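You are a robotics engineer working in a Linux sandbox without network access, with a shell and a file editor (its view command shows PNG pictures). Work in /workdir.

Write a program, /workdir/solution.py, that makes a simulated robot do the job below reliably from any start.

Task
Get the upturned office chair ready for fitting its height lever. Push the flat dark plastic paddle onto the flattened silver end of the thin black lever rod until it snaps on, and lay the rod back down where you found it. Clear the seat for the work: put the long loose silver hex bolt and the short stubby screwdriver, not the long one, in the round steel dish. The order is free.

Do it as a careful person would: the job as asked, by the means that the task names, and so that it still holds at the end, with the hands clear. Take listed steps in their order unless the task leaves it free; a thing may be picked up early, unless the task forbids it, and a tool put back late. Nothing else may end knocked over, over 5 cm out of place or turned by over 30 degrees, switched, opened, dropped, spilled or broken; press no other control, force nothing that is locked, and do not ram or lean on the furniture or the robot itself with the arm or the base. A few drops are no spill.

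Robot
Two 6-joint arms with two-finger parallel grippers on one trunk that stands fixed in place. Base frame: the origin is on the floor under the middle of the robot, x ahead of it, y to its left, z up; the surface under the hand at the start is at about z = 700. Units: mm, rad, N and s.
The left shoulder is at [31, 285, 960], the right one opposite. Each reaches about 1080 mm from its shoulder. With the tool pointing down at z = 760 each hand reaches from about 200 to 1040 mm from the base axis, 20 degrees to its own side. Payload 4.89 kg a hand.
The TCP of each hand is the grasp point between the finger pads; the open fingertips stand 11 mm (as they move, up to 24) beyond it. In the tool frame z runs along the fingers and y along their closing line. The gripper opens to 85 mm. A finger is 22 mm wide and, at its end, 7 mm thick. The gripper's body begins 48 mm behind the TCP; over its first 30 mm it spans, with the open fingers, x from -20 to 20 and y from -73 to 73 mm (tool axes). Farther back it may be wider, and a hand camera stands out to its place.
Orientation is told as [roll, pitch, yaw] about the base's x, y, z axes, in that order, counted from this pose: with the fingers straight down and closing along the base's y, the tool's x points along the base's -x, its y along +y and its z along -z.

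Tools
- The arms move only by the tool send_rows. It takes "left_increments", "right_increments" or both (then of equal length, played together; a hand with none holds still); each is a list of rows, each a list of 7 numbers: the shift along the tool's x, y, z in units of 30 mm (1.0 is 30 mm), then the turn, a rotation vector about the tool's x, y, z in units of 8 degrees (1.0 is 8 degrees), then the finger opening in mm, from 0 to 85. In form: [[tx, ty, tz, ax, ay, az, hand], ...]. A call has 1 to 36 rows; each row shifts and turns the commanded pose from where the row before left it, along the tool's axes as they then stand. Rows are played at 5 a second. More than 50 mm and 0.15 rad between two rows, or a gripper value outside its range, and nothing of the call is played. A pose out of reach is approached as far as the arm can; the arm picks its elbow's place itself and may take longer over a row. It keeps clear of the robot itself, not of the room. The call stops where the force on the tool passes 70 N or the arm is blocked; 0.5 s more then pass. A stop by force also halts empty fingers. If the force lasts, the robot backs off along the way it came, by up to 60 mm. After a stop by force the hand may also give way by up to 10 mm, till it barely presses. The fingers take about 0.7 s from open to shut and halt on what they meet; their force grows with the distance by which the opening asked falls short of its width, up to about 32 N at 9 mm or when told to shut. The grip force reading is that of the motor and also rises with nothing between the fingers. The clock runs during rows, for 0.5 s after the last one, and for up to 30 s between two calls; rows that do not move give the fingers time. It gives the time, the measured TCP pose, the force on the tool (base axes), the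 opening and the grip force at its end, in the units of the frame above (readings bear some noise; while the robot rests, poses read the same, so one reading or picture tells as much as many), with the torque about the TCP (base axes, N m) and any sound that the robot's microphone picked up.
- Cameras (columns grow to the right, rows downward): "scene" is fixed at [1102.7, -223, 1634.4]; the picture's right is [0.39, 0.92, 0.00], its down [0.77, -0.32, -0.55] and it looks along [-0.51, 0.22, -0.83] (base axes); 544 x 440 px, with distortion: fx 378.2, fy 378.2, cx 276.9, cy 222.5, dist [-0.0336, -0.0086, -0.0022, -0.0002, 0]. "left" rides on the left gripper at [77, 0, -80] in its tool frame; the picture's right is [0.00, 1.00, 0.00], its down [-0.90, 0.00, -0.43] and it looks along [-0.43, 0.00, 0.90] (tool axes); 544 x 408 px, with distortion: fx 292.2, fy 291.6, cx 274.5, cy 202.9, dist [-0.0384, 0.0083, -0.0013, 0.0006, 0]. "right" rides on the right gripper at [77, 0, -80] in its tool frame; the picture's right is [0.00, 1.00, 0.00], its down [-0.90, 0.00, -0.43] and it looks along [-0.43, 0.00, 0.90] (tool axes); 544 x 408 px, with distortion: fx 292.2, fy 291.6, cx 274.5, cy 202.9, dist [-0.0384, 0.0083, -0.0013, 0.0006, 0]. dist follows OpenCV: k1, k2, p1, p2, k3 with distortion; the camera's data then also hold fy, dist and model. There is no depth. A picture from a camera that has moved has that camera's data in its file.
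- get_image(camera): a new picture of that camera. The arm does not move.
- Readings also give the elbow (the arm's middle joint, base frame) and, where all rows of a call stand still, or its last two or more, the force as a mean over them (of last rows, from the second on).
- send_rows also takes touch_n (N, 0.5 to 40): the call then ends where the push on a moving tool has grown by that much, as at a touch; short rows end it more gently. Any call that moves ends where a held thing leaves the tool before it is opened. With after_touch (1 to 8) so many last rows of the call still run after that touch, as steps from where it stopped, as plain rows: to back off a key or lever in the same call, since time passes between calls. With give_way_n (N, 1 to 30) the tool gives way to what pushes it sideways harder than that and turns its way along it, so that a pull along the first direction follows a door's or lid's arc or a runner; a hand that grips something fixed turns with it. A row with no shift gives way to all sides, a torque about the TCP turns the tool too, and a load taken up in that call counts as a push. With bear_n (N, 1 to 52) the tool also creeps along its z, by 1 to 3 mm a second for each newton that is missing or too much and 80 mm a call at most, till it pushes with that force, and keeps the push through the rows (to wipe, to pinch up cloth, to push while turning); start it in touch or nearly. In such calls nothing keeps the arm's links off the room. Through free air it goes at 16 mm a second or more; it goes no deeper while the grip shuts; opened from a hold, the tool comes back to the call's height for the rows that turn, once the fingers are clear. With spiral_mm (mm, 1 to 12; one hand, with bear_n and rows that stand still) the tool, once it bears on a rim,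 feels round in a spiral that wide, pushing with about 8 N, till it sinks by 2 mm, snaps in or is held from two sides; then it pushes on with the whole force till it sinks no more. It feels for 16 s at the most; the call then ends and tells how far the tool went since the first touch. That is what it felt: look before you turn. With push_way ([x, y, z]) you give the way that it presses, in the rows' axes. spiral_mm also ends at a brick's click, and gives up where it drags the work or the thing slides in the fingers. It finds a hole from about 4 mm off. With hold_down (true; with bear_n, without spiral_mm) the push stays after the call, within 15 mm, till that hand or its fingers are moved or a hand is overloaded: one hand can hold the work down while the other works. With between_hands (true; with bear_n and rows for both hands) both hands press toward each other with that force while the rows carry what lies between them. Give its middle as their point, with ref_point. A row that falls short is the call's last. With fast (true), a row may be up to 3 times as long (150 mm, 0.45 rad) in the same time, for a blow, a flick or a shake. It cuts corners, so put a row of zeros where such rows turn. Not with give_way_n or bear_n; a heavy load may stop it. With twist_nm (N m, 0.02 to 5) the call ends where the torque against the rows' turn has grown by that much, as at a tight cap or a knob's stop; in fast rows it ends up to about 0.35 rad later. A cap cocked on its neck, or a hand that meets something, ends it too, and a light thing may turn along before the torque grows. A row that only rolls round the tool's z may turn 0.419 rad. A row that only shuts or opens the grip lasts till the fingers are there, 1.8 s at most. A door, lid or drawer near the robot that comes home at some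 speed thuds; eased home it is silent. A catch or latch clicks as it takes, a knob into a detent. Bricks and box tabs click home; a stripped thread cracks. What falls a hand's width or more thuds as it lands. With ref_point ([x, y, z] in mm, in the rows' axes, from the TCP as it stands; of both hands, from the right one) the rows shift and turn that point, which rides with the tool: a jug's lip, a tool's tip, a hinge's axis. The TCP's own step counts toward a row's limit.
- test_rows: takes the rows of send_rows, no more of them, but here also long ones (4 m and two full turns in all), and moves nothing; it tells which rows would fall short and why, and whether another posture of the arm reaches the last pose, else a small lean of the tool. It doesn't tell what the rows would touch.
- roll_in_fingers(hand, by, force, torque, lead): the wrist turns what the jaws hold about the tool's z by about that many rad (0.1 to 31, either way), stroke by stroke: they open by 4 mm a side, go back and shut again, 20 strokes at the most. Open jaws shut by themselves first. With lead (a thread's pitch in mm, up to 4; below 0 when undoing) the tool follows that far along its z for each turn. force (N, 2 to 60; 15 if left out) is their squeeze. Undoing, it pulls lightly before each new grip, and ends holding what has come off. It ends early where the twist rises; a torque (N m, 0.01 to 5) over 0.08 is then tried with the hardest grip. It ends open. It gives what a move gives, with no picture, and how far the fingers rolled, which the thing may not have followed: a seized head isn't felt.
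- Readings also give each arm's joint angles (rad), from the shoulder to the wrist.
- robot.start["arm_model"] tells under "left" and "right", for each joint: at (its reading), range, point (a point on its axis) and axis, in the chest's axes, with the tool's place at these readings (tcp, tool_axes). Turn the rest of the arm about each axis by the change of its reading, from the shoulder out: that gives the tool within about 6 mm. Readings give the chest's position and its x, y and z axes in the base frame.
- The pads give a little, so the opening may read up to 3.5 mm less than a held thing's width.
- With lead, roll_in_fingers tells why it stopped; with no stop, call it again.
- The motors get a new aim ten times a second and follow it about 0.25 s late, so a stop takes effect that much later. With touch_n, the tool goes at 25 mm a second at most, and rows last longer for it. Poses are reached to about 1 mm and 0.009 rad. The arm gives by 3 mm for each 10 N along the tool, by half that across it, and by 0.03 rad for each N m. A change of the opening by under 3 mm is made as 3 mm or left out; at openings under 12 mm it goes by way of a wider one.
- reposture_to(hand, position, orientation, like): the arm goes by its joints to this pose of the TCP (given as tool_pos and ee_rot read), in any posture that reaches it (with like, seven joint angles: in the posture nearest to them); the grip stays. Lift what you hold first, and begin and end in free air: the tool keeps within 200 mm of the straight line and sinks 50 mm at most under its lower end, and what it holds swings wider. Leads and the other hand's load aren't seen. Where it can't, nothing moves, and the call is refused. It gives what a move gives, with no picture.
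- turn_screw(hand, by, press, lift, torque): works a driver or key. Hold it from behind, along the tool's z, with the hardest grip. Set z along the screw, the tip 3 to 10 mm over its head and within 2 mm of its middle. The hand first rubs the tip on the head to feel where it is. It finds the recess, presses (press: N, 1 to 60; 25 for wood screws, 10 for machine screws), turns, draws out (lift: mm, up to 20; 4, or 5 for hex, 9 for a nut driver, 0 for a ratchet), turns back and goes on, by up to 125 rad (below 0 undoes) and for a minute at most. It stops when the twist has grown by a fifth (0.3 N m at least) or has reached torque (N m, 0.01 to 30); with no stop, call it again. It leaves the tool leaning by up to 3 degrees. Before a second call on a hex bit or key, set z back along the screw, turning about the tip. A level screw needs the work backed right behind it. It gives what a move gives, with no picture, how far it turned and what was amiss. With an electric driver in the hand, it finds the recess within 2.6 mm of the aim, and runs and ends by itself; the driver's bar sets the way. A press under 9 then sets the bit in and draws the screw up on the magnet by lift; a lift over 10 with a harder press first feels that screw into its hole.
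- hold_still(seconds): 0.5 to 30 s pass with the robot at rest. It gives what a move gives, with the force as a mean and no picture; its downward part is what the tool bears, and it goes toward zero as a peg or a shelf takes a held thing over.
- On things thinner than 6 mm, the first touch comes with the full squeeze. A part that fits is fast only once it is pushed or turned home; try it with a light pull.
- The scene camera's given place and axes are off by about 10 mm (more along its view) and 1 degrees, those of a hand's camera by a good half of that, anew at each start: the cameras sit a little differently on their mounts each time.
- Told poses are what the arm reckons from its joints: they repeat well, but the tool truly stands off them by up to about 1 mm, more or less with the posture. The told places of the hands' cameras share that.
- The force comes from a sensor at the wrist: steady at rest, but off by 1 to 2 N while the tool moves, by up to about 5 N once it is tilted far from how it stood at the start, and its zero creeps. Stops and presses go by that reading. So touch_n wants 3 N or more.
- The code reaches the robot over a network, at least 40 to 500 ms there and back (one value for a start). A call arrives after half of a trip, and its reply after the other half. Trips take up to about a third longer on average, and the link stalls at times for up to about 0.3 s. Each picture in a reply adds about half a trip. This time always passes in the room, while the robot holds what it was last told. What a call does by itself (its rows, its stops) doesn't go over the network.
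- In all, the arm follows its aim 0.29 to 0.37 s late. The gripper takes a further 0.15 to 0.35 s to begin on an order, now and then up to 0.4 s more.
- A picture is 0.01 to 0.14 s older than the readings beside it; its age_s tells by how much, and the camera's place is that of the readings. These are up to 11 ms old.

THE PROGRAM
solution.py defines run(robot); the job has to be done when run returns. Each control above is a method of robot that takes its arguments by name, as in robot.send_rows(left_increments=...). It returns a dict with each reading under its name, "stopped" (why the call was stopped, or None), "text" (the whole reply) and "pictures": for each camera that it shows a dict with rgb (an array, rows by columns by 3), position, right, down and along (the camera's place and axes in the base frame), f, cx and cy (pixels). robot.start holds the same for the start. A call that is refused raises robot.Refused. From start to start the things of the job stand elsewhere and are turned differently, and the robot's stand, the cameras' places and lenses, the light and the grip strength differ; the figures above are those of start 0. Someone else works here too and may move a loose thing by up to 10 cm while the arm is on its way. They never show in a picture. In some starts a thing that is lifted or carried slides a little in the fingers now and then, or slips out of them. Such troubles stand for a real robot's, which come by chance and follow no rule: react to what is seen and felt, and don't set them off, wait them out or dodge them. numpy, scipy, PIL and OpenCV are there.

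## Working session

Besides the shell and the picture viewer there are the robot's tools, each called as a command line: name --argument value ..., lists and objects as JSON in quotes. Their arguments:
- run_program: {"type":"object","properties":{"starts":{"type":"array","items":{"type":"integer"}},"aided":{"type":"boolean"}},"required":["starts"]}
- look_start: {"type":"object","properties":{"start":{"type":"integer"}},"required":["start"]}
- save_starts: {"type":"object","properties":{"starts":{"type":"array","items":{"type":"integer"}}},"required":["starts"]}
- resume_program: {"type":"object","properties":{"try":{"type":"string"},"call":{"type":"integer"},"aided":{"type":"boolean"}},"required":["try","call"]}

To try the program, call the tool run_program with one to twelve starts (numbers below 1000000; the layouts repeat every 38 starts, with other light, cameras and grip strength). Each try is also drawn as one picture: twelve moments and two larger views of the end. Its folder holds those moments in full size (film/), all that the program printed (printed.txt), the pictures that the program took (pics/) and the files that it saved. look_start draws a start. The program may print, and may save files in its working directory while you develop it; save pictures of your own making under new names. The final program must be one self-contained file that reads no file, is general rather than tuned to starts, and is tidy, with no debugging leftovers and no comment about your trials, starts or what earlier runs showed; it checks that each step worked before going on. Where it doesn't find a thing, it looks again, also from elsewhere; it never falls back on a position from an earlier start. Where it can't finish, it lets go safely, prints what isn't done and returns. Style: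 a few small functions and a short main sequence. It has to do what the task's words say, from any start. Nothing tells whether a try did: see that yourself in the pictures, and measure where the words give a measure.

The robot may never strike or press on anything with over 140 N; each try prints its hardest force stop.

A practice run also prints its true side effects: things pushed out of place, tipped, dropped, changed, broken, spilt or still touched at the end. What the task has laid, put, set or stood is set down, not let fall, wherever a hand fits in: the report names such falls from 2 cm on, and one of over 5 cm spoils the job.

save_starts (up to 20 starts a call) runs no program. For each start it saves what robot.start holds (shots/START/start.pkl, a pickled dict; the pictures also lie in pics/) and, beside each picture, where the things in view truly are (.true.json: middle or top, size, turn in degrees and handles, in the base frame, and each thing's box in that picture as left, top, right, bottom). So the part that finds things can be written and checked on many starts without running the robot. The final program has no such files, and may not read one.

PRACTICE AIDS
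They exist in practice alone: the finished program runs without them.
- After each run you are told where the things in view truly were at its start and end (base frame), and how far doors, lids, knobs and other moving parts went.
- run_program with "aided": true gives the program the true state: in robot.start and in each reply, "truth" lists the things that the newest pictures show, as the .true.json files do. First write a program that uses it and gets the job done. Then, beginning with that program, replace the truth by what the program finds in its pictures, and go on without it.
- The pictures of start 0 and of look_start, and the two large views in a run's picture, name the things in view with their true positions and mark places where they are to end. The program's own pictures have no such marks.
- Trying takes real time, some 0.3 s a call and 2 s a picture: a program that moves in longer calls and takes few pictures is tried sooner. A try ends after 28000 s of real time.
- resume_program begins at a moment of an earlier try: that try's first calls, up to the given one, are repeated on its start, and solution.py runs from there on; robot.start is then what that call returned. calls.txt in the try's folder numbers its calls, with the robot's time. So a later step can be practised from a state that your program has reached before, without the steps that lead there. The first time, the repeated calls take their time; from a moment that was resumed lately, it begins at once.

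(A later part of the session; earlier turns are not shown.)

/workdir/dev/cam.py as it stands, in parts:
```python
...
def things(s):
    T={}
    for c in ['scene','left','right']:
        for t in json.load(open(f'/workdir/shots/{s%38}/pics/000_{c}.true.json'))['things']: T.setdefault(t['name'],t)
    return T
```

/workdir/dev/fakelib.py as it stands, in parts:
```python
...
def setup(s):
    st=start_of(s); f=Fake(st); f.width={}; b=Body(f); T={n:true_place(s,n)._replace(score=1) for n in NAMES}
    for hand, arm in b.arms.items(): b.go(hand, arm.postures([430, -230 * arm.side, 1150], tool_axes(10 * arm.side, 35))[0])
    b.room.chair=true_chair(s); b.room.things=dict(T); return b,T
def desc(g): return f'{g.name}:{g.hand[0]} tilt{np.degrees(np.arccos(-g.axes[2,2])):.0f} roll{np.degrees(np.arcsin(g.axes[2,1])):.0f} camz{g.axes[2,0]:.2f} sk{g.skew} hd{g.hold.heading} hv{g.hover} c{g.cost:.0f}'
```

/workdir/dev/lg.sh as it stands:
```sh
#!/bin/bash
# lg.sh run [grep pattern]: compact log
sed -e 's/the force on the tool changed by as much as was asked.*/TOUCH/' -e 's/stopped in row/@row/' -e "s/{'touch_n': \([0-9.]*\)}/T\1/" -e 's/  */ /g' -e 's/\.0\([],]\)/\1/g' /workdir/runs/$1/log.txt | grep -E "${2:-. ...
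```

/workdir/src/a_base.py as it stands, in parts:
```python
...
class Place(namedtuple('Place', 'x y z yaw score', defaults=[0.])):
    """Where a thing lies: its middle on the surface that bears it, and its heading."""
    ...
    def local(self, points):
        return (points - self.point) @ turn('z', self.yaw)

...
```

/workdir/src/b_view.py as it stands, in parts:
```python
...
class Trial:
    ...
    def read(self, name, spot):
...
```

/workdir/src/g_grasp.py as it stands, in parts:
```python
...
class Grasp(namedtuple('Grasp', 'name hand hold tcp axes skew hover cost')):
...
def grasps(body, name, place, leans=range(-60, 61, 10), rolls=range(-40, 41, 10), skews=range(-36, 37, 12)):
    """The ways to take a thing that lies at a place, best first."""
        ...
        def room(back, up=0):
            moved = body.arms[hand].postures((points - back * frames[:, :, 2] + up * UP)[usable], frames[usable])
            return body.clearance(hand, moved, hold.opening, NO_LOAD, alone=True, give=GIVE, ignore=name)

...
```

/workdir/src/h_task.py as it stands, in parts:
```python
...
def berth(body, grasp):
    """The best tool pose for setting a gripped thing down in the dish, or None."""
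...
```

```bash
cd /workdir && dev/lg.sh 017_start53 . 200 | head -150
```

```text
 #28 sight bolt r280 (1021.1,110.9,770 y-109.8 s0.89) true [1021, 113, 779] y-112.0 tilt0
 #28 sight stubby r280 (866.4,279.1,770 y-123.1 s0.58) true [993, 0, 786] y-110.0 tilt0
 #28 sight stubby r280 (992.4,2.7,770 y-105.1 s0.94) true [993, 0, 786] y-110.0 tilt0
chair (1105.2,113.3,770 y15.1 s0.35) mounts [-1.8 5.2 1.5] [ 0.7 2.9 -20.4]
 #30 sight dish r260 (389.3,-5.9,700 y0.0 s0.37) true [643, 246, 721] y-97.0 tilt0
 #32 sight dish r260 (643,247.9,700 y0.0 s0.88) true [643, 246, 721] y-97.0 tilt0
 #34 sight dish r130 (645.1,245.6,700 y0.0 s0.84) true [643, 246, 721] y-97.0 tilt0
 #39 sight bolt r130 (1021.1,113.2,770 y-109.1 s0.91) true [1021, 113, 779] y-112.0 tilt0
PRINT Trouble: no hand can take the bolt to the dish.
#39 RECOVER
 #42 sight dish r130 (644.4,246.5,700 y0.0 s0.82) true [643, 246, 721] y-97.0 tilt0
 #46 sight bolt r130 (1021.5,113.5,770 y-109.4 s0.87) true [1021, 113, 779] y-112.0 tilt0
PRINT Trouble: no hand can take the bolt to the dish.
#46 RECOVER
 #49 sight dish r130 (645.4,246.6,700 y0.0 s0.78) true [643, 246, 721] y-97.0 tilt0
 #53 sight bolt r130 (1021.1,113.3,770 y-109.2 s0.88) true [1021, 113, 779] y-112.0 tilt0
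PRINT Trouble: no hand can take the bolt to the dish.
#53 RECOVER
 #56 sight dish r130 (645.1,247.3,700 y0.0 s0.81) true [643, 246, 721] y-97.0 tilt0
 #60 sight bolt r130 (1021.8,113.8,770 y-109.0 s0.90) true [1021, 113, 779] y-112.0 tilt0
PRINT Trouble: no hand can take the bolt to the dish.
#60 RECOVER
 #63 sight dish r130 (645.1,247,700 y0.0 s0.81) true [643, 246, 721] y-97.0 tilt0
 #67 sight bolt r130 (1021.5,113.8,770 y-109.1 s0.90) true [1021, 113, 779] y-112.0 tilt0
PRINT Trouble: no hand can take the bolt to the dish.
#67 RECOVER
 #70 sight dish r130 (645.3,245.6,700 y0.0 s0.82) true [643, 246, 721] y-97.0 tilt0
 #74 sight bolt r130 (1021.5,113.7,770 y-109.2 s0.89) true [1021, 113, 779] y-112.0 tilt0
PRINT Trouble: no hand can take the bolt to the dish.
#74 RECOVER
 #77 sight dish r130 (645.3,247.2,700 y0.0 s0.81) true [643, 246, 721] y-97.0 tilt0
 #81 sight bolt r130 (1021.5,113.4,770 y-109.1 s0.88) true [1021, 113, 779] y-112.0 tilt0
PRINT Trouble: no hand can take the bolt to the dish.
#81 RECOVER
 #84 sight dish r130 (645.4,247.2,700 y0.0 s0.80) true [643, 246, 721] y-97.0 tilt0
 #88 sight bolt r130 (1021.7,113.8,770 y-109.2 s0.89) true [1021, 113, 779] y-112.0 tilt0
PRINT Trouble: no hand can take the bolt to the dish.
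#88 RECOVER
 #91 sight dish r130 (644.6,246.8,700 y0.0 s0.80) true [643, 246, 721] y-97.0 tilt0
 #95 sight bolt r130 (1021.8,113.9,770 y-109.2 s0.89) true [1021, 113, 779] y-112.0 tilt0
PRINT Trouble: no hand can take the bolt to the dish.
#95 RECOVER
 #98 sight dish r130 (645.3,246.8,700 y0.0 s0.81) true [643, 246, 721] y-97.0 tilt0
 #102 sight bolt r130 (1021.6,113.9,770 y-109.3 s0.89) true [1021, 113, 779] y-112.0 tilt0
PRINT Trouble: no hand can take the bolt to the dish.
#102 RECOVER
 #105 sight dish r130 (645.2,246.5,700 y0.0 s0.80) true [643, 246, 721] y-97.0 tilt0
 #107 sight stubby r130 (993.9,1.6,770 y-109.7 s0.93) true [993, 0, 786] y-110.0 tilt0
#107 PICK stubby right tilt41 roll10 sk0 (-14, 15, 32, 43, 0, 12.0) hv90 c42
 #110 sight stubby r30 (994.8,-0.5,770 y-110.6 s0.95) true [993, 0, 786] y-110.0 tilt0
 #114 t242 right 3r [995.4 11.7 800.6] F [1.4 1.3 0.2] gap 33.1 30.6 
 #115 t244 right 4r [995.1 11.8 821.1] F [ 1.4 1. -1.2] gap 33.1 30.9 
 #116 t250 right 23r [663.2 245. 786.8] F [ 2.8 0.8 -0.1] gap 33.1 30.8 
 #117 sight dish r120 (648.8,246,700 y0.0 s0.28) true [643, 246, 721] y-97.0 tilt0
#117 SET [661.8 244.3 743.2]
 inhand stubby [ 1.2 0.1 -0.6] dyaw 0.2 tilt 1
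 #119 t252 right 6r T6.0 [663.8 244.7 758.6] F [2.5 0.7 0. ] gap 33.1 31.3 
 #120 t256 right 15r T4.0 [663.1 244.8 744.6] F [2.2 1.1 1.5] gap 33.1 31.1 @row 13 (right hand): TOUCH
 #121 t257 right 1r [663.1 244.8 745.1] F [2.2 0.9 0. ] gap 33.1 30.8 
 #126 sight stubby r130 (656.9,233.3,714 y-134.3 s0.99) true [657, 234, 730] y-134.0 tilt0
 #128 sight paddle r260 (590,-300.7,700 y-0.4 s0.73) true [591, -300, 707] y-90.0 tilt90
 #130 sight paddle r130 (590.7,-300.7,700 y-0.6 s0.73) true [591, -300, 707] y-90.0 tilt90
 #132 sight rod r260 (535.7,-125.5,700 y-0.1 s0.91) true [536, -124, 708] y-90.0 tilt92
 #134 sight rod r130 (535,-125.4,700 y-0.4 s0.93) true [536, -124, 708] y-90.0 tilt92
#134 PICK rod left tilt15 roll0 sk0 (-20, 7.2, 8, 30, 0, 0.0) hv90 c16
 #137 sight rod r30 (536.4,-123.7,700 y-0.5 s0.71) true [536, -124, 708] y-90.0 tilt92
 #141 t303 left 3r [ 515.9 -127.2 729.9] F [ 0.5 -0.2 0.3] gap 7.9 31.0 
 #142 t305 left 4r [ 515.7 -127. 749.3] F [ 0.4 0.1 -1.5] gap 7.9 30.5 
 #143 t308 left 9r [ 682.9 -125.5 750.1] F [ 0.2 -0.2 -1.6] gap 7.6 30.9 
#143 PICK paddle right tilt0 roll0 sk0 (-12, 7, 46, 66, 0, 0.0) hv90 c3
 #145 sight paddle r30 (591.3,-300.9,700 y0.0 s0.73) true [591, -300, 707] y-90.0 tilt90
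 #149 t322 right 3r [ 579.4 -300.8 723.8] F [0.6 0. 0. ] gap 46.1 30.8 
 #150 t324 right 4r [ 579.3 -300.6 743.2] F [ 0.5 0. -0.9] gap 46.1 31.0 
 #151 t327 right 11r [ 489.5 -125.6 746.4] F [ 0.2 0. -0.5] gap 46.1 30.6 
#151 PUSH (565,-125.6,730 y-0.4 s0.00)
 inhand rod [ 2.2 -0.4 -4.2] dyaw 0.2 tilt 89
 inhand paddle [-0.5 -0.4 -0.1] dyaw 0.0 tilt 90
 #154 t329 right 3r T6.0 [ 507.3 -125.9 746.9] F [ 0. 0.2 -0.6] gap 46.1 30.6 
 #155 t336 right 33r T4.0 [ 558.7 -126.3 745.5] F [-0.8 0.6 -0.9] gap 46.1 31.1 @row 32 (right hand): TOUCH
 #156 t337 right 1r [ 556.8 -125.6 746.4] F [ 0.7 -0.3 -0.4] gap 46.1 30.3 
 #157 t340 right 10r {'bear_n': 22, 'spiral_mm': 4} [ 568.6 -125.6 746. ] F [-0.2 0.3 -1.5] gap 46.1 30.6 the right tool went since the first touch: [7.7, 0.1, -0.4] @row 10 (left hand): the held thin
pushed False
 #158 t347 right 27r [ 490.4 -125.3 745.5] F [ 0.1 -0.5 -1.2] gap 46.1 30.5 
PRINT Trouble: the paddle did not snap on.
#158 RECOVER
 #160 t352 right 12r [ 579. -301. 745.] F [ 0.4 0.3 -1.3] gap 46.1 31.0 
#160 SET [ 578.7 -300.6 723.3]
 inhand rod [ 24.3 -172.4 -8.9] dyaw 1.1 tilt 86
 inhand paddle [-1.1 0.2 -0.8] dyaw 0.5 tilt 89
 #163 t354 right 2r T6.0 [ 579.1 -300.6 737.8] F [ 0.3 0.3 -1.2] gap 46.1 31.0 
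 #164 t356 right 15r T4.0 [ 579.2 -300.7 724.8] F [ 0. -0.2 -0.4] gap 46.1 30.4 @row 11 (right hand): TOUCH
 #165 t358 right 1r [ 579.1 -300.4 725.9] F [-0.4 -0.3 -0.6] gap 46.1 30.7 
 #174 sight paddle r130 (590.4,-301.2,700 y-1.4 s0.69) true [591, -300, 707] y-90.0 tilt90
 #176 sight rod r130 (563.9,-263.7,700 y116.3 s0.10) true [726, -298, 709] y-88.0 tilt91
 #178 sight rod r260 (725.5,-298.8,700 y1.8 s0.80) true [726, -298, 709] y-88.0 tilt91
 #180 sight rod r130 (725.5,-298.5,700 y1.5 s0.95) true [726, -298, 709] y-88.0 tilt91
#180 PICK rod right tilt0 roll0 sk0 (-20, 7.2, 8, 30, 0, 0.0) hv90 c1
 #182 sight rod r30 (726.8,-298.4,700 y1.6 s0.97) true [726, -298, 709] y-88.0 tilt91
 #186 t402 right 3r [ 705.3 -299.8 725.5] F [ 0. -0.5 0.1] gap 7.9 30.9 
 #187 t404 right 4r [ 705.2 -299.8 745. ] F [-0.2 -0.3 -1.9] gap 7.9 31.4 
 #188 t407 right 11r [ 838.6 -318.8 748.1] F [-0.4 -0.5 -2. ] gap 7.9 31.4 
#188 PICK paddle left tilt35 roll0 sk0 (-12, 7, 46, 66, 0, 0.0) hv90 c25
 #194 t425 left 3r [ 573.5 -300.9 725.9] F [ 1.6 1.1 -0.4] gap 0.0 24.6 
PRINT Trouble: the paddle does not sit between the fingers.
#194 RECOVER
 #200 t443 right 11r [ 704.9 -299.2 747.1] F [-0.5 -0.3 -1.7] gap 7.9 30.8 
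#200 SET [ 705.5 -299.1 726. ]
 inhand rod [1.2 0.6 0.9] dyaw 0.7 tilt 95
 #202 t444 right 2r T6.0 [ 705.2 -299.3 739.6] F [ 0.7 -0.4 -1.6] gap 7.9 30.9 
 #203 t447 right 15r T4.0 [ 704.9 -299.4 726.9] F [-0.1 -0.4 0.7] gap 7.9 31.2 @row 11 (right hand): TOUCH
 #204 t448 right 1r [ 704.8 -299.4 727.4] F [ 0.1 -0.7 -1.3] gap 7.9 30.5 
 #209 sight paddle r130 (589.4,-300.9,700 y-1.5 s0.69) true [590, -300, 707] y-91.0 tilt90
 #211 sight rod r130 (724.8,-299.7,700 y1.1 s0.96) true [726, -299, 709] y-89.0 tilt91
#211 PICK rod right tilt0 roll0 sk0 (-20, 7.2, 8, 30, 0, 0.0) hv90 c1
 #213 sight rod r30 (726.2,-299.8,700 y1.3 s0.96) true [726, -299, 709] y-89.0 tilt91
 #217 t474 right 3r [ 704.2 -300.1 725.5] F [-0.1 -0.3 0.1] gap 7.9 30.6 
 #218 t476 right 4r [ 704.1 -300.3 745.6] F [ 0.2 -0.7 -1.6] gap 7.9 30.7 
 #219 t478 right 11r [ 837.5 -320. 749.1] F [ 0. -0.7 -1.7] gap 7.9 31.1 
#219 PICK paddle left tilt35 roll0 sk0 (-12, 7, 46, 66, 0, 3.4746257530969067) hv90 c28
 #225 t496 left 3r [ 573.7 -301.2 725.8] F [ 1.4 1.4 -0.3] gap 0.0 22.2 
PRINT Trouble: the paddle does not sit between the fingers.
#225 RECOVER
 #231 t514 right 11r [ 704.5 -300.3 747.5] F [-0.6 -0.7 -1.7] gap 7.9 31.1 
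#231 SET [ 704.8 -300.1 726. ]
 inhand rod [ 1.5 -0.2 1.4] dyaw -0.2 tilt 91
 #233 t515 right 2r T6.0 [ 704.4 -300.3 739.6] F [-0.2 -0.5 -0.9] gap 7.9 30.6 
 #234 t518 right 15r T4.0 [ 705.2 -300.5 725.7] F [ 0.1 -0.3 0.2] gap 7.9 31.6 @row 12 (right hand): TOUCH
 #235 t520 right 1r [ 704.1 -300. 726.3] F [-0.1 -0.7 -1.3] gap 7.9 31.2 
 #240 sight paddle r130 (589.1,-301.7,700 y-1.7 s0.67) true [590, -301, 707] y-91.0 tilt90
 #242 sight rod r130 (725,-300.2,700 y1.0 s0.95) true [725, -299, 709] y-89.0 tilt91
#242 PICK rod right tilt0 roll0 sk0 (-20, 7.2, 8, 30, 0, 0.0) hv90 c1
 #244 sight rod r30 (725.9,-300.3,700 y1.1 s0.96) true [725, -299, 709] y-89.0 tilt91
 #248 t545 right 3r [ 704.5 -299.9 726.2] F [-0.3 -0.2 -0.2] gap 7.9 30.4 
 #249 t547 right 4r [ 704.4 -299.9 746.7] F [-0.1 -0.2 -1.5] gap 7.9 31.2 
 #250 t550 right 11r [ 837.3 -320.8 748.3] F [-0.4 -0.3 -1.8] gap 7.9 30.8 
#250 PICK paddle left tilt35 roll0 sk0 (-12, 7, 46, 66, 0, 22.923560778628918) hv90 c48
 #255 t567 left 3r [ 572.5 -301.2 725.7] F [1.5 0.7 0. ] gap 0.0 22.4 
PRINT Trouble: the paddle does not sit between the fingers.
#255 RECOVER
 #261 t585 right 11r [ 704.5 -300.6 748. ] F [-0.2 -0.6 -1.5] gap 7.9 30.8 
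#261 SET [ 705. -300.5 726. ]
 inhand rod [0.6 0.2 1.1] dyaw 0.0 tilt 91
 #263 t587 right 2r T6.0 [ 704.4 -300.2 740.9] F [ 0.3 0. -1.3] gap 7.9 30.4 
 #264 t590 right 15r T4.0 [ 704.7 -300.2 726.2] F [-0.3 -0.2 0.1] gap 7.9 30.6 @row 12 (right hand): TOUCH
 #265 t591 right 1r [ 704.6 -300.2 726.7] F [-0.4 -0.3 -1.4] gap 7.9 31.2 
 #270 sight paddle r130 (589.1,-301.1,700 y-1.9 s0.68) true [590, -301, 707] y-91.0 tilt90
 #272 sight rod r130 (724.8,-300.4,700 y0.9 s0.95) true [725, -299, 709] y-89.0 tilt91
#272 PICK rod right tilt0 roll0 sk0 (-20, 7.2, 8, 30, 0, 0.0) hv90 c1
 #274 sight rod r30 (726.1,-300.4,700 y0.9 s0.96) true [725, -299, 709] y-89.0 tilt91
 #278 t617 right 3r [ 704.9 -301. 725.6] F [-0.2 -0.4 0.2] gap 7.9 30.6 
```

```bash
cd /workdir && grep -E '^ *#15[5-9]' runs/017_start53/log.txt | cut -c1-500; sed -n 186,197p runs/017_start53/calls.txt | cut -c1-260; ls runs/017_start53 runs/017_start53/film; dev/lg.sh 017_start53 'PICK|PRINT|heard|left the tool|pushed|inhand' 160 | sed -n 45,140p
```

```text
   #155 t336 right 33r {'touch_n': 4.0} [ 558.7 -126.3  745.5] F [-0.8  0.6 -0.9] gap 46.1 31.1 stopped in row 32 (right hand): the force on the tool changed by as much as was asked; the commanded pose now lies on the row's line, as far along as the tool got
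   #156 t337 right 1r  [ 556.8 -125.6  746.4] F [ 0.7 -0.3 -0.4] gap 46.1 30.3 
   #157 t340 right 10r {'bear_n': 22.0, 'spiral_mm': 4} [ 568.6 -125.6  746. ] F [-0.2  0.3 -1.5] gap 46.1 30.6 the right tool went since the first touch: [7.7, 0.1, -0.4] stopped in row 10 (left hand): the held thing left the tool; the commanded pose is now the measured one
   #158 t347 right 27r  [ 490.4 -125.3  745.5] F [ 0.1 -0.5 -1.2] gap 46.1 30.5 
#158 RECOVER
186 402.5 s send_rows
187 404.1 s send_rows
188 407.2 s send_rows
189 414.3 s send_rows
190 414.4 s get_image
191 416.6 s send_rows
192 420.1 s send_rows
193 422.5 s send_rows
194 424.8 s send_rows
195 426.4 s hold_still
196 428.2 s send_rows
197 430.8 s send_rows
runs/017_start53:
calls.txt
film
film.png
log.txt
pics
printed.txt
solution.py
views.pkl

runs/017_start53/film:
00_0s.png
01_55s.png
02_110s.png
03_177s.png
04_285s.png
05_447s.png
06_690s.png
07_854s.png
08_1051s.png
09_1298s.png
10_1601s.png
11_1886s.png
 inhand rod [0.7 0.4 0. ] dyaw -0.1 tilt 91
#362 PICK rod right tilt0 roll0 sk0 (-20, 7.2, 8, 30, 0, 0.0) hv90 c1
#370 PICK paddle left tilt35 roll0 sk0 (-12, 7, 46, 66, 0, 11.502398903969564) hv90 c36
PRINT Trouble: the paddle does not sit between the fingers.
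 inhand rod [ 0.6 -0.3 0.3] dyaw 0.0 tilt 91
#392 PICK rod right tilt0 roll0 sk0 (-20, 7.2, 8, 30, 0, 0.0) hv90 c1
#400 PICK paddle left tilt35 roll0 sk0 (-12, 7, 46, 66, 0, 75.47965434171415) hv90 c100
PRINT Trouble: the paddle does not sit between the fingers.
 inhand rod [ 2.2 0.2 -0.4] dyaw 0.1 tilt 92
#422 PICK rod right tilt0 roll0 sk0 (-20, 7.2, 8, 30, 0, 0.0) hv90 c1
#430 PICK paddle left tilt35 roll0 sk0 (-12, 7, 46, 66, 0, 91.2028734453449) hv90 c116
PRINT Trouble: the paddle does not sit between the fingers.
 inhand rod [ 0.3 -0. 0.7] dyaw 0.3 tilt 91
PRINT Trouble: no hand can take the bolt to the dish.
PRINT Trouble: no hand can take the bolt to the dish.
PRINT Trouble: no hand can take the bolt to the dish.
PRINT Trouble: no hand can take the bolt to the dish.
PRINT Trouble: no hand can take the bolt to the dish.
PRINT Trouble: no hand can take the bolt to the dish.
PRINT Trouble: no hand can take the bolt to the dish.
PRINT Trouble: no hand can take the bolt to the dish.
PRINT Trouble: no hand can take the bolt to the dish.
PRINT Trouble: no hand can take the bolt to the dish.
#528 PICK rod right tilt0 roll0 sk0 (-20, 7.2, 8, 30, 0, 0.0) hv90 c1
#536 PICK paddle left tilt35 roll0 sk0 (-12, 7, 46, 66, 0, 40.871634894495024) hv90 c66
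PRINT Trouble: the paddle does not sit between the fingers.
 inhand rod [1.7 0.1 1. ] dyaw 0.6 tilt 91
#558 PICK rod right tilt0 roll0 sk0 (-20, 7.2, 8, 30, 0, 0.0) hv90 c1
#566 PICK paddle left tilt35 roll0 sk0 (-12, 7, 46, 66, 0, 18.787983478579537) hv90 c44
PRINT Trouble: the paddle does not sit between the fingers.
 inhand rod [0.9 0.1 0. ] dyaw -0.3 tilt 91
#588 PICK rod right tilt0 roll0 sk0 (-20, 7.2, 8, 30, 0, 0.0) hv90 c1
#596 PICK paddle left tilt35 roll0 sk0 (-12, 7, 46, 66, 0, 62.1932524929494) hv90 c87
PRINT Trouble: the paddle does not sit between the fingers.
 inhand rod [1.2 0. 0.9] dyaw -0.0 tilt 91
#618 PICK rod right tilt0 roll0 sk0 (-20, 7.2, 8, 30, 0, 0.0) hv90 c1
#626 PICK paddle left tilt35 roll0 sk0 (-12, 7, 46, 66, 0, 100.21078915637864) hv90 c125
PRINT Trouble: the paddle does not sit between the fingers.
 inhand rod [0.6 0.5 1. ] dyaw 0.3 tilt 91
#648 PICK rod right tilt0 roll0 sk0 (-20, 7.2, 8, 30, 0, 0.0) hv90 c1
#656 PICK paddle left tilt35 roll0 sk0 (-12, 7, 46, 66, 0, 115.18813263515975) hv90 c140
PRINT Trouble: the paddle does not sit between the fingers.
 inhand rod [1.4 0.5 0.4] dyaw 0.3 tilt 92
#678 PICK rod right tilt0 roll0 sk0 (-20, 7.2, 8, 30, 0, 0.0) hv90 c1
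#686 PICK paddle left tilt35 roll0 sk0 (-12, 7, 46, 66, 0, 33.709873384830765) hv90 c59
PRINT Trouble: the paddle does not sit between the fingers.
 inhand rod [ 1.5 0. -0.9] dyaw 0.2 tilt 92
#708 PICK rod right tilt0 roll0 sk0 (-20, 7.2, 8, 30, 0, 0.0) hv90 c1
#716 PICK paddle left tilt35 roll0 sk0 (-12, 7, 46, 66, 0, 102.25695685540711) hv90 c127
PRINT Trouble: the paddle does not sit between the fingers.
 inhand rod [0.3 0.6 1.1] dyaw 0.5 tilt 91
#738 PICK rod right tilt0 roll0 sk0 (-20, 7.2, 8, 30, 0, 0.0) hv90 c1
#746 PICK paddle left tilt35 roll0 sk0 (-12, 7, 46, 66, 0, 15.688194198688244) hv90 c40
PRINT Trouble: the paddle does not sit between the fingers.
 inhand rod [ 1.4 0.3 -0. ] dyaw 0.5 tilt 93
#768 PICK rod right tilt0 roll0 sk0 (-20, 7.2, 8, 30, 0, 0.0) hv90 c1
#776 PICK paddle left tilt35 roll0 sk0 (-12, 7, 46, 66, 0, 86.34826540142818) hv90 c111
PRINT Trouble: the paddle does not sit between the fingers.
 inhand rod [ 0.9 0.5 -0.2] dyaw 0.7 tilt 91
#798 PICK rod right tilt0 roll0 sk0 (-20, 7.2, 8, 30, 0, 0.0) hv90 c1
#806 PICK paddle left tilt35 roll0 sk0 (-12, 7, 46, 66, 0, 205.223801566171) hv90 c230
PRINT Trouble: the paddle does not sit between the fingers.
 inhand rod [0.3 0.4 1.2] dyaw 0.6 tilt 95
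PRINT Not done: the bolt in the dish; the paddle on the rod, and the rod in its place
```

View /workdir/runs/017_start53/film.png

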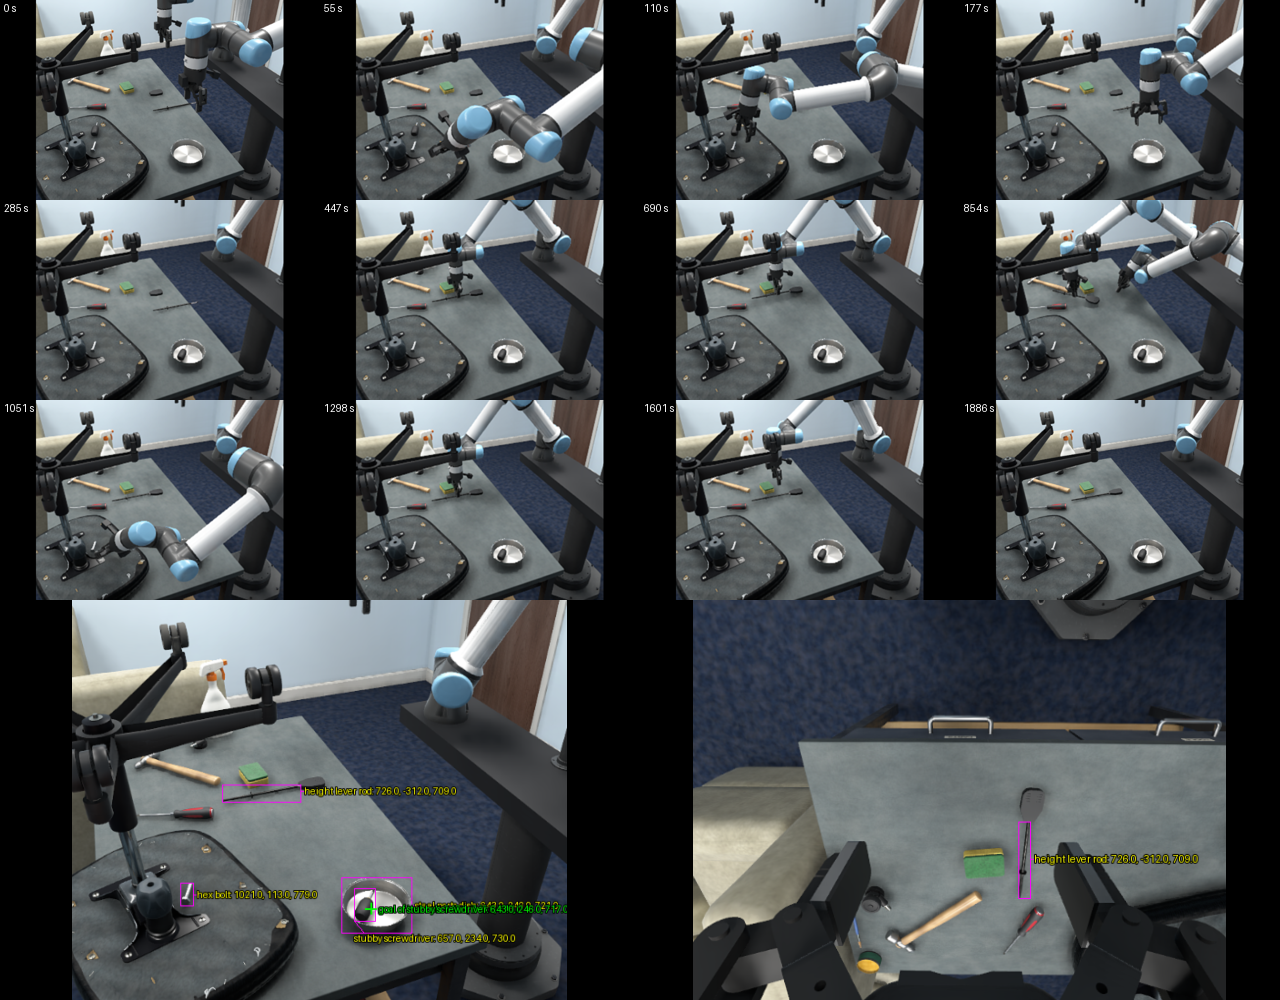

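```bash
cd /workdir && for s in 43 47 56 67 54; do echo == $s; dev/lg.sh 017_start$s 'PICK|PRINT|inhand|heard|left the tool|pushed|chair' 150; done; cat dev/fakelib.py dev/fake.py
```

```text
== 43
chair (1056.6,215,770 y16.0 s0.37) mounts [ 2.5 3.5 -5.9] [-3.8 7.1 -2.7]
#44 PICK bolt left tilt30 roll0 sk0 (1, 6.7, 10, 28, 0, 0.0) hv90 c23
 inhand bolt [ 0.9 0. -0.2] dyaw -1.9 tilt 1
#68 PICK stubby right tilt51 roll10 sk-36 (27, 13, 5, 31.799999999999997, 0, 25.0) hv90 c96
 inhand stubby [-8.5 0.3 -1.4] dyaw -1.3 tilt 21
#97 PICK rod left tilt0 roll0 sk0 (-20, 7.2, 8, 30, 0, 0.0) hv90 c3
PRINT Trouble: the rod has moved.
#105 PICK rod right tilt0 roll0 sk0 (-20, 7.2, 8, 30, 0, 0.6575757349876481) hv90 c4
PRINT Trouble: the rod has moved.
#114 PICK rod right tilt0 roll0 sk0 (-20, 7.2, 8, 30, 0, 7.1468356299134745) hv90 c8
#121 PICK paddle left tilt20 roll0 sk0 (-12, 7, 46, 66, 0, 0.0) hv90 c20
PRINT Trouble: the paddle does not sit between the fingers.
 inhand rod [ 0.3 -0.5 -0.5] dyaw 0.2 tilt 92
#144 PICK rod left tilt0 roll0 sk0 (-20, 7.2, 8, 30, 0, 11.20597676957647) hv90 c14
#153 PICK paddle right tilt0 roll0 sk0 (-12, 7, 46, 66, 0, 2.6593782045505097) hv90 c6
 inhand rod [0.1 0. 0.1] dyaw 0.1 tilt 91
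 inhand paddle [-0.8 -0.5 -0.9] dyaw -0.1 tilt 90
 #167 t417 right 10r {'bear_n': 22, 'spiral_mm': 4} [517.9 -22.3 745.6] F [-1.3 -1.5 -1. ] gap 46.0 40.8 the right tool went since the first touch: [2
pushed True
 inhand lever [0.2 0.3 1.8] dyaw 1.3 tilt 94
PRINT Done.
== 47
chair (969.5,-238.4,770 y-29.5 s0.31) mounts [-0.6 1.9 -7.1] [1.9 2.5 0.1]
#39 PICK bolt right tilt30 roll0 sk0 (1, 6.7, 10, 28, 0, 0.0) hv90 c23
 inhand bolt [-0.3 -0. -0.1] dyaw -1.4 tilt 5
#80 PICK stubby right tilt30 roll0 sk0 (-20, 15, 32, 52, 0, 0.0) hv45 c19
 inhand stubby [-0.1 -0.7 -1.4] dyaw 0.3 tilt 14
#106 PICK rod right tilt0 roll0 sk0 (-20, 7.2, 8, 30, 0, 0.0) hv90 c6
#115 PICK paddle left tilt0 roll0 sk0 (-12, 7, 46, 66, 0, 0.0) hv90 c4
 inhand paddle [ 1.5 -0.1 -5. ] dyaw 0.3 tilt 89
 inhand rod [ 1.2 0.2 -1. ] dyaw -0.3 tilt 88
pushed False
PRINT Trouble: the paddle did not snap on.
 inhand paddle [ 1.1 0.4 -3.6] dyaw -0.3 tilt 95
 inhand rod [ 3.5 -0. -0.9] dyaw -0.3 tilt 88
 inhand rod [ 2.6 0.1 -1.2] dyaw 0.3 tilt 89
#157 PICK rod right tilt0 roll0 sk0 (-20, 7.2, 8, 30, 0, 0.0) hv90 c1
#165 PICK paddle left tilt0 roll0 sk0 (-12, 7, 46, 66, 0, 0.0) hv90 c4
 inhand paddle [ 2.1 -0.1 0.1] dyaw -1.7 tilt 90
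 inhand rod [ 1. 0.1 -1.7] dyaw 0.5 tilt 90
 #179 t462 left 10r {'bear_n': 22, 'spiral_mm': 4} [446.8 -55.6 745.1] F [-0.7 0.8 0.2] gap 45.9 38.9 the left tool went since the first touch: [23.9,
pushed True
 inhand lever [ 1.4 -0. -2.6] dyaw 0.4 tilt 91
PRINT Done.
== 56
chair (1157.3,160.5,770 y15.5 s0.25) mounts [ 3.2 1.4 -3.2] [1. 4.9 0.9]
#39 PICK bolt left tilt30 roll0 sk0 (0, 6, 58, 76, 90, 30.0) hv90 c58
 inhand bolt [-0.5 -0.1 0.5] dyaw -2.9 tilt 9
#68 PICK stubby left tilt41 roll-10 sk24 (-20, 15, 32, 59.2, 0, 0.0) hv90 c55
 inhand stubby [-6.4 -0. 0.9] dyaw 0.1 tilt 10
#97 PICK rod left tilt0 roll0 sk0 (-20, 7.2, 8, 30, 0, 0.0) hv90 c3
#106 PICK paddle right tilt0 roll0 sk0 (-12, 7, 46, 66, 0, 0.0) hv90 c3
 inhand rod [ 3. 0.3 -1.5] dyaw -0.6 tilt 87
 inhand paddle [ 2.3 -0.2 1.7] dyaw 0.3 tilt 90
 #120 t274 right 10r {'bear_n': 22, 'spiral_mm': 4} [615.2 -73. 745.6] F [-1.6 0.1 -0.3] gap 46.0 36.8 the right tool went since the first touch: [5.3
pushed True
 inhand lever [ 3.2 0.3 -0.9] dyaw 0.4 tilt 90
PRINT Done.
== 67
chair (1156.5,216.6,770 y15.0 s0.30) mounts [ 2.6 3.5 -3. ] [-5.2 4. 2.4]
#39 PICK bolt left tilt30 roll0 sk0 (1, 6.7, 10, 28, 0, 0.0) hv90 c21
 #47 t104 left 18r [916.8 315.9 820. ] F [-1. -1.2 -0.9] gap 0.0 25.0 @row 5 (left hand): the held thing left the tool; the commanded pose is now the 
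PRINT Trouble: the left hand did not arrive: @row 5 (left hand): the held thing left the tool; the commanded pose is now the measured one.
#61 PICK bolt left tilt30 roll0 sk0 (1, 6.7, 10, 28, 0, 0.0) hv90 c20
 #69 t141 left 15r [868.6 328.5 814.5] F [ 0.3 -1.1 -0.5] gap 0.0 23.1 @row 6 (left hand): the held thing left the tool; the commanded pose is now the
PRINT Trouble: the left hand did not arrive: @row 6 (left hand): the held thing left the tool; the commanded pose is now the measured one.
#87 PICK bolt left tilt0 roll0 sk0 (1, 6.7, 10, 28, 0, 0.0) hv45 c16
 inhand bolt [ 0.1 -0.9 0. ] dyaw -0.9 tilt 1
#111 PICK stubby left tilt40 roll0 sk0 (-20, 15, 32, 52, 0, 0.0) hv90 c16
 inhand stubby [-2.3 0.7 -2.4] dyaw 1.0 tilt 22
#139 PICK rod left tilt0 roll0 sk0 (-20, 7.2, 8, 30, 0, 0.0) hv90 c3
#148 PICK paddle right tilt0 roll0 sk0 (-12, 7, 46, 66, 0, 0.0) hv90 c2
 inhand rod [ 0.8 -0.3 1.5] dyaw 0.2 tilt 90
 inhand paddle [ 0.3 -0.6 -3.3] dyaw -0.3 tilt 90
 #162 t328 right 10r {'bear_n': 22, 'spiral_mm': 4} [617.1 -21.6 744.8] F [ 0.2 0.1 -1.5] gap 46.1 30.3 the right tool went since the first touch: [6.
pushed True
 inhand lever [1.7 0.3 0.7] dyaw 0.2 tilt 93
PRINT Done.
== 54
chair (1105.1,214.4,770 y15.5 s0.42) mounts [ 2.6 -0.7 -14.3] [1.3 2.6 4.7]
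#37 PICK bolt left tilt0 roll0 sk0 (1, 6.7, 10, 28, 0, 0.0) hv45 c15
 inhand bolt [0.2 0.3 0.1] dyaw -1.3 tilt 2
#61 PICK stubby left tilt30 roll0 sk0 (-20, 15, 32, 52, 0, 0.0) hv90 c13
 inhand stubby [-2.3 0.7 -0. ] dyaw 0.2 tilt 0
#88 PICK rod left tilt0 roll0 sk0 (-20, 7.2, 8, 30, 0, 0.0) hv90 c56
#96 PICK paddle right tilt0 roll0 sk0 (-12, 7, 46, 66, 0, 0.0) hv90 c3
 inhand rod [3.1 1. 0.2] dyaw 0.1 tilt 90
 inhand paddle [2.3 0.2 0.6] dyaw 0.4 tilt 90
 #110 t245 right 10r {'bear_n': 22, 'spiral_mm': 4} [604. -24. 744.] F [ 0.4 -1.5 -0.8] gap 46.0 45.0 the right tool went since the first touch: [21.6
pushed True
 inhand lever [ 3. 1.3 -0. ] dyaw -0.0 tilt 92
PRINT Done.
"""kinematic stand-in with true perception, for planning checks"""
exec(open('/workdir/dev/data.py').read())
class Fake:
    Refused=RuntimeError
    def __init__(s,st):
        s.start=st; s.now={k:v for k,v in st.items() if k not in('pictures',)}; s.n=0; s.rows=0; s.body=None; s.worst=99
    def hold_still(s,**k): return s.now
    def send_rows(s,**k):
        s.n+=1; s.now=dict(s.now); s.now['stopped']=None; s.now['text']=''
        for h in HANDS:
            rows=k.get(h+'_increments')
            if not rows: continue
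            p=np.array(s.now[h+'_tool_pos'],float); R=Rotation.from_euler('xyz',s.now[h+'_ee_rot']).as_matrix()@DOWN
            for r in rows:
                r=np.array(r); assert np.linalg.norm(r[:3])*30<=50 and np.radians(np.linalg.norm(r[3:6])*8)<=0.15
                p=p+R@r[:3]*30; R=R@Rotation.from_rotvec(r[3:6]*8,degrees=True).as_matrix(); s.rows+=1
            s.now[h+'_tool_pos']=p; s.now[h+'_ee_rot']=Rotation.from_matrix(R@DOWN.T).as_euler('xyz')
            if rows[-1][6]>0: s.now[h+'_finger_gap']=rows[-1][6]
            else: s.now[h+'_finger_gap']=s.width[h]
        return s.now
def simulate(s,moved=None,verbose=True):
    st=start_of(s); f=Fake(st); f.width={}; b=Body(f); T={n:true_place(s,n)._replace(score=1) for n in NAMES}
    if moved: T.update(moved)
    G=globals(); notes=[]
    b.look=lambda cam:True
    G['sight']=lambda room,view,name,c,r:T[name]; G['still_lies']=lambda *a:True
    orig=G.setdefault('_orig',{k:G[k] for k in('pick_up','set_down','plan_fitting')})
    def pk(body,g):
        f.width[g.hand]=g.hold.width; z=g.axes[:,2]
        notes.append(f'{g.name}:{g.hand[0]} tilt{np.degrees(np.arccos(-z[2])):.0f} roll{np.degrees(np.arcsin(g.axes[2,1])):.0f} sk{g.skew} hd{g.hold.heading} hv{g.hover} c{g.cost:.0f}')
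        orig['pick_up'](body,g)
    def sd(body,hand,tcp):
        n=body.held[hand].name; body.slide(hand,tcp); let_go(body,hand); T[n]=body.room.things[n]._replace(score=1); return True
    def pf(body,r,p):
        a,c,site=orig['plan_fitting'](body,r,p); notes.append('site'+str(np.r_[r.local(site.point),site.yaw-r.yaw].round())); return a,c,site
    def ph(body,g,site): body.slide(g.hand,*fitting_pose(g,site,SOCKET)); return True
    G.update(pick_up=pk,set_down=sd,plan_fitting=pf,push_home=ph,holds_fast=lambda *a:True)
    for hand, arm in b.arms.items(): b.go(hand, arm.postures([430, -230 * arm.side, 1150], tool_axes(10 * arm.side, 35))[0])
    b.room.chair=true_chair(s); b.room.things=dict(T); t0=time.time()
    for step,a in ((into_dish,['bolt']),(into_dish,['stubby']),(make_lever,[])):
        try: step(b,*a)
        except Trouble as e:
            notes.append('FAIL '+str(e))
            try: recover(b)
            except Trouble as e: notes.append('FAIL2 '+str(e))
    try:
        for h in HANDS: b.park(h)
    except Trouble as e: notes.append('FAIL '+str(e))
    if verbose: print(s,' | '.join(notes),f'{f.n}c {f.rows}r {time.time()-t0:.0f}s',flush=True)
    return notes

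def setup(s):
    st=start_of(s); f=Fake(st); f.width={}; b=Body(f); T={n:true_place(s,n)._replace(score=1) for n in NAMES}
    for hand, arm in b.arms.items(): b.go(hand, arm.postures([430, -230 * arm.side, 1150], tool_axes(10 * arm.side, 35))[0])
    b.room.chair=true_chair(s); b.room.things=dict(T); return b,T
def desc(g): return f'{g.name}:{g.hand[0]} tilt{np.degrees(np.arccos(-g.axes[2,2])):.0f} roll{np.degrees(np.arcsin(g.axes[2,1])):.0f} camz{g.axes[2,0]:.2f} sk{g.skew} hd{g.hold.heading} hv{g.hover} c{g.cost:.0f}'
exec(open('/workdir/dev/fakelib.py').read())
if __name__=='__main__':
    for s in map(int,sys.argv[1:]): simulate(s)
```

```bash
cd /workdir && dev/lg.sh 017_start43 . 200 | sed -n '/sight paddle/,$p' | head -48; dev/lg.sh 017_start43 . 200 | grep -A16 'PICK stubby'
```

```text
 #91 sight paddle r260 (542.3,-199.2,700 y-0.5 s0.72) true [541, -200, 707] y-90.0 tilt90
 #93 sight paddle r130 (541.6,-197.7,700 y-0.1 s0.73) true [541, -200, 707] y-90.0 tilt90
 #95 sight rod r260 (485.4,-23.3,700 y-0.0 s0.90) true [486, -24, 708] y-90.0 tilt92
 #97 sight rod r130 (485.8,-23.2,700 y-0.0 s0.91) true [486, -24, 708] y-90.0 tilt92
#97 PICK rod left tilt0 roll0 sk0 (-20, 7.2, 8, 30, 0, 0.0) hv90 c3
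 #100 sight rod r30 (456,-29,700 y-172.4 s0.57) true [486, -24, 708] y-90.0 tilt92
PRINT Trouble: the rod has moved.
#100 RECOVER
 #103 sight paddle r130 (540,-200.7,700 y0.5 s0.70) true [541, -200, 707] y-90.0 tilt90
 #105 sight rod r130 (484.5,-24.9,700 y-0.1 s0.90) true [486, -24, 708] y-90.0 tilt92
#105 PICK rod right tilt0 roll0 sk0 (-20, 7.2, 8, 30, 0, 0.6575757349876481) hv90 c4
 #109 sight rod r30 (452.4,-25.5,700 y-172.4 s0.56) true [486, -24, 708] y-90.0 tilt92
PRINT Trouble: the rod has moved.
#109 RECOVER
 #112 sight paddle r130 (541.6,-198.4,700 y0.4 s0.75) true [541, -200, 707] y-90.0 tilt90
 #114 sight rod r130 (486.2,-23.2,700 y-0.1 s0.90) true [486, -24, 708] y-90.0 tilt92
#114 PICK rod right tilt0 roll0 sk0 (-20, 7.2, 8, 30, 0, 7.1468356299134745) hv90 c8
 #119 t289 right 3r [465.9 -23.9 726.4] F [ 0.2 0.3 -0.1] gap 8.0 41.4 
 #120 t290 right 4r [465.5 -24. 747. ] F [ 0.2 -0.2 -1.8] gap 8.0 41.8 
 #121 t293 right 9r [632.6 -84.8 749.7] F [ 0.1 -0.3 -1.7] gap 8.0 42.3 
#121 PICK paddle left tilt20 roll0 sk0 (-12, 7, 46, 66, 0, 0.0) hv90 c20
 #123 sight paddle r30 (540.2,-200.7,700 y-0.1 s0.72) true [541, -200, 707] y-90.0 tilt90
 #127 t313 left 3r [ 498.5 -199.1 809.3] F [-0.2 0. 0.1] gap 0.0 29.6 
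PRINT Trouble: the paddle does not sit between the fingers.
#127 RECOVER
 #133 t330 right 9r [465.8 -24.4 748.6] F [ 0.3 -0.5 -0.8] gap 8.0 42.0 
#133 SET [466.2 -23.1 726. ]
 inhand rod [ 0.3 -0.5 -0.5] dyaw 0.2 tilt 92
 #135 t331 right 2r T6.0 [466.3 -24.3 740.9] F [ 0.3 -0.1 -1. ] gap 8.0 42.0 
 #136 t334 right 15r T4.0 [466.3 -24.4 726.6] F [0.2 0. 0.2] gap 8.0 42.3 @row 12 (right hand): TOUCH
 #137 t335 right 1r [466.4 -24.4 727. ] F [-0.1 -0.2 -1.2] gap 8.0 41.7 
 #142 sight paddle r130 (542.2,-198.4,700 y0.4 s0.74) true [541, -200, 707] y-90.0 tilt90
 #144 sight rod r130 (486.2,-23.4,700 y-0.0 s0.91) true [487, -25, 708] y-90.0 tilt92
#144 PICK rod left tilt0 roll0 sk0 (-20, 7.2, 8, 30, 0, 11.20597676957647) hv90 c14
 #151 t376 left 3r [467.1 -23.5 725.5] F [0. 0.3 0.4] gap 8.0 42.2 
 #152 t378 left 4r [468. -23. 745.6] F [ 0.6 -0.2 -1.7] gap 8.0 41.6 
 #153 t380 left 8r [600.1 59.2 749. ] F [-0.3 -0.3 -1.2] gap 8.0 41.5 
#153 PICK paddle right tilt0 roll0 sk0 (-12, 7, 46, 66, 0, 2.6593782045505097) hv90 c6
 #155 sight paddle r30 (543.2,-199.2,700 y-0.2 s0.69) true [541, -200, 707] y-90.0 tilt90
 #159 t394 right 3r [ 530. -198.7 724.6] F [-0.4 0. 3.3] gap 46.0 41.3 
 #160 t396 right 4r [ 529.9 -198.5 744.1] F [ 0.1 0. -0.9] gap 46.0 41.1 
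 #161 t398 right 7r [461.7 -76.6 746.2] F [ 0.1 -0.6 -0.9] gap 46.0 41.5 
#161 PUSH (516.2,-23.4,730 y45.0 s0.00)
 inhand rod [0.1 0. 0.1] dyaw 0.1 tilt 91
 inhand paddle [-0.8 -0.5 -0.9] dyaw -0.1 tilt 90
 #164 t400 right 3r T6.0 [474.3 -64.7 746.6] F [-0.1 -0.4 -0.7] gap 46.0 40.9 
 #165 t404 right 33r T4.0 [492.9 -45.7 745.8] F [-0.7 -0.9 -0.5] gap 46.0 41.6 @row 17 (right hand): TOUCH
 #166 t405 right 1r [491.4 -47.7 746.6] F [ 0.5 -0.3 -0.3] gap 46.0 41.2 
#68 PICK stubby right tilt51 roll10 sk-36 (27, 13, 5, 31.799999999999997, 0, 25.0) hv90 c96
 #71 sight stubby r30 (1048.5,34.4,770 y-103.5 s0.95) true [1046, 31, 786] y-102.0 tilt0
 #75 t177 right 3r [1031.8 1.2 798.2] F [ 0.1 1.9 -1.4] gap 6.0 40.1 
 #76 t178 right 4r [1032. 1.2 818. ] F [ 0.1 1.4 -2.2] gap 6.0 40.1 
 #77 t187 right 36r [755.8 220.5 866.4] F [-0.1 1.2 -1.3] gap 6.0 39.9 
 #78 t195 right 36r [540.9 365.3 806.6] F [ 0. 0.6 -1.4] gap 6.0 40.4 
 #79 t197 right 5r [511.5 385.1 798.7] F [ 0.8 0.3 -2.2] gap 6.0 40.0 
 #80 sight dish r120 (548.6,377.4,700 y0.0 s0.56) true [547, 376, 721] y-56.0 tilt0
#80 SET [511.9 386.4 756.9]
 inhand stubby [-8.5 0.3 -1.4] dyaw -1.3 tilt 21
 #82 t199 right 6r T6.0 [510.9 384.8 770.1] F [ 0.4 0.6 -1.5] gap 6.0 39.8 
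 #83 t201 right 15r T4.0 [510.5 384.8 765.1] F [-0.4 0.7 0.1] gap 6.0 40.0 @row 6 (right hand): TOUCH
 #84 t202 right 1r [510.6 385. 765.9] F [ 0.3 0.7 -1. ] gap 6.0 40.1 
 #89 sight stubby r130 (545.9,393.3,714 y-158.7 s0.99) true [545, 392, 730] y-160.0 tilt0
 #91 sight paddle r260 (542.3,-199.2,700 y-0.5 s0.72) true [541, -200, 707] y-90.0 tilt90
 #93 sight paddle r130 (541.6,-197.7,700 y-0.1 s0.73) true [541, -200, 707] y-90.0 tilt90
 #95 sight rod r260 (485.4,-23.3,700 y-0.0 s0.90) true [486, -24, 708] y-90.0 tilt92
```

```bash
cd /workdir && cat > dev/t15.py <<'EOF'
exec(open('/workdir/dev/fakelib.py').read())
b,T=setup(15); print(b.room.chair,T['bolt'],T['dish'])
for chair in (b.room.chair,Place(1105.2,113.3,770,15.1)):
  b.room.chair=chair
  for bolt in (T['bolt'],Place(1021.3,113.3,770,-109.2)):
    b.room.things['bolt']=bolt
    gs=grasps(b,'bolt',bolt); print(len(gs))
    for g in gs[:6]: print('  ',desc(g),g.hold.along,berth(b,g) is not None)
print(b.room.chair.local(bolt.point))
EOF
python3 dev/t15.py
```

```text
Place(x=np.float64(1108.0), y=np.float64(115.30000000000001), z=np.float64(770.0), yaw=np.float64(15.3), score=0.0) Place(x=1021.0, y=113.0, z=770.0, yaw=-112.0, score=1) Place(x=643.0, y=246.0, z=700.0, yaw=-97.0, score=1)
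6
   bolt:l tilt50 roll0 camz0.77 sk-36 hd0 hv90 c94 1 True
   bolt:l tilt50 roll0 camz0.77 sk-36 hd0 hv90 c96 1 True
   bolt:l tilt50 roll0 camz0.77 sk-36 hd0 hv90 c102 -8 True
   bolt:l tilt50 roll0 camz0.77 sk0 hd90 hv90 c125 0 True
   bolt:l tilt50 roll0 camz0.77 sk0 hd90 hv90 c134 0 True
   bolt:l tilt50 roll0 camz0.77 sk-36 hd0 hv90 c140 11 True
2
   bolt:l tilt40 roll0 camz-0.64 sk0 hd90 hv90 c120 0 True
   bolt:l tilt40 roll0 camz-0.64 sk0 hd90 hv90 c128 0 True
4
   bolt:l tilt50 roll0 camz0.77 sk-36 hd0 hv90 c94 1 True
   bolt:l tilt50 roll0 camz0.77 sk-36 hd0 hv90 c99 1 True
   bolt:l tilt50 roll0 camz0.77 sk-36 hd0 hv90 c112 -8 True
   bolt:l tilt50 roll0 camz0.77 sk-36 hd0 hv90 c140 11 True
0
[-81.    21.86   0.  ]
```

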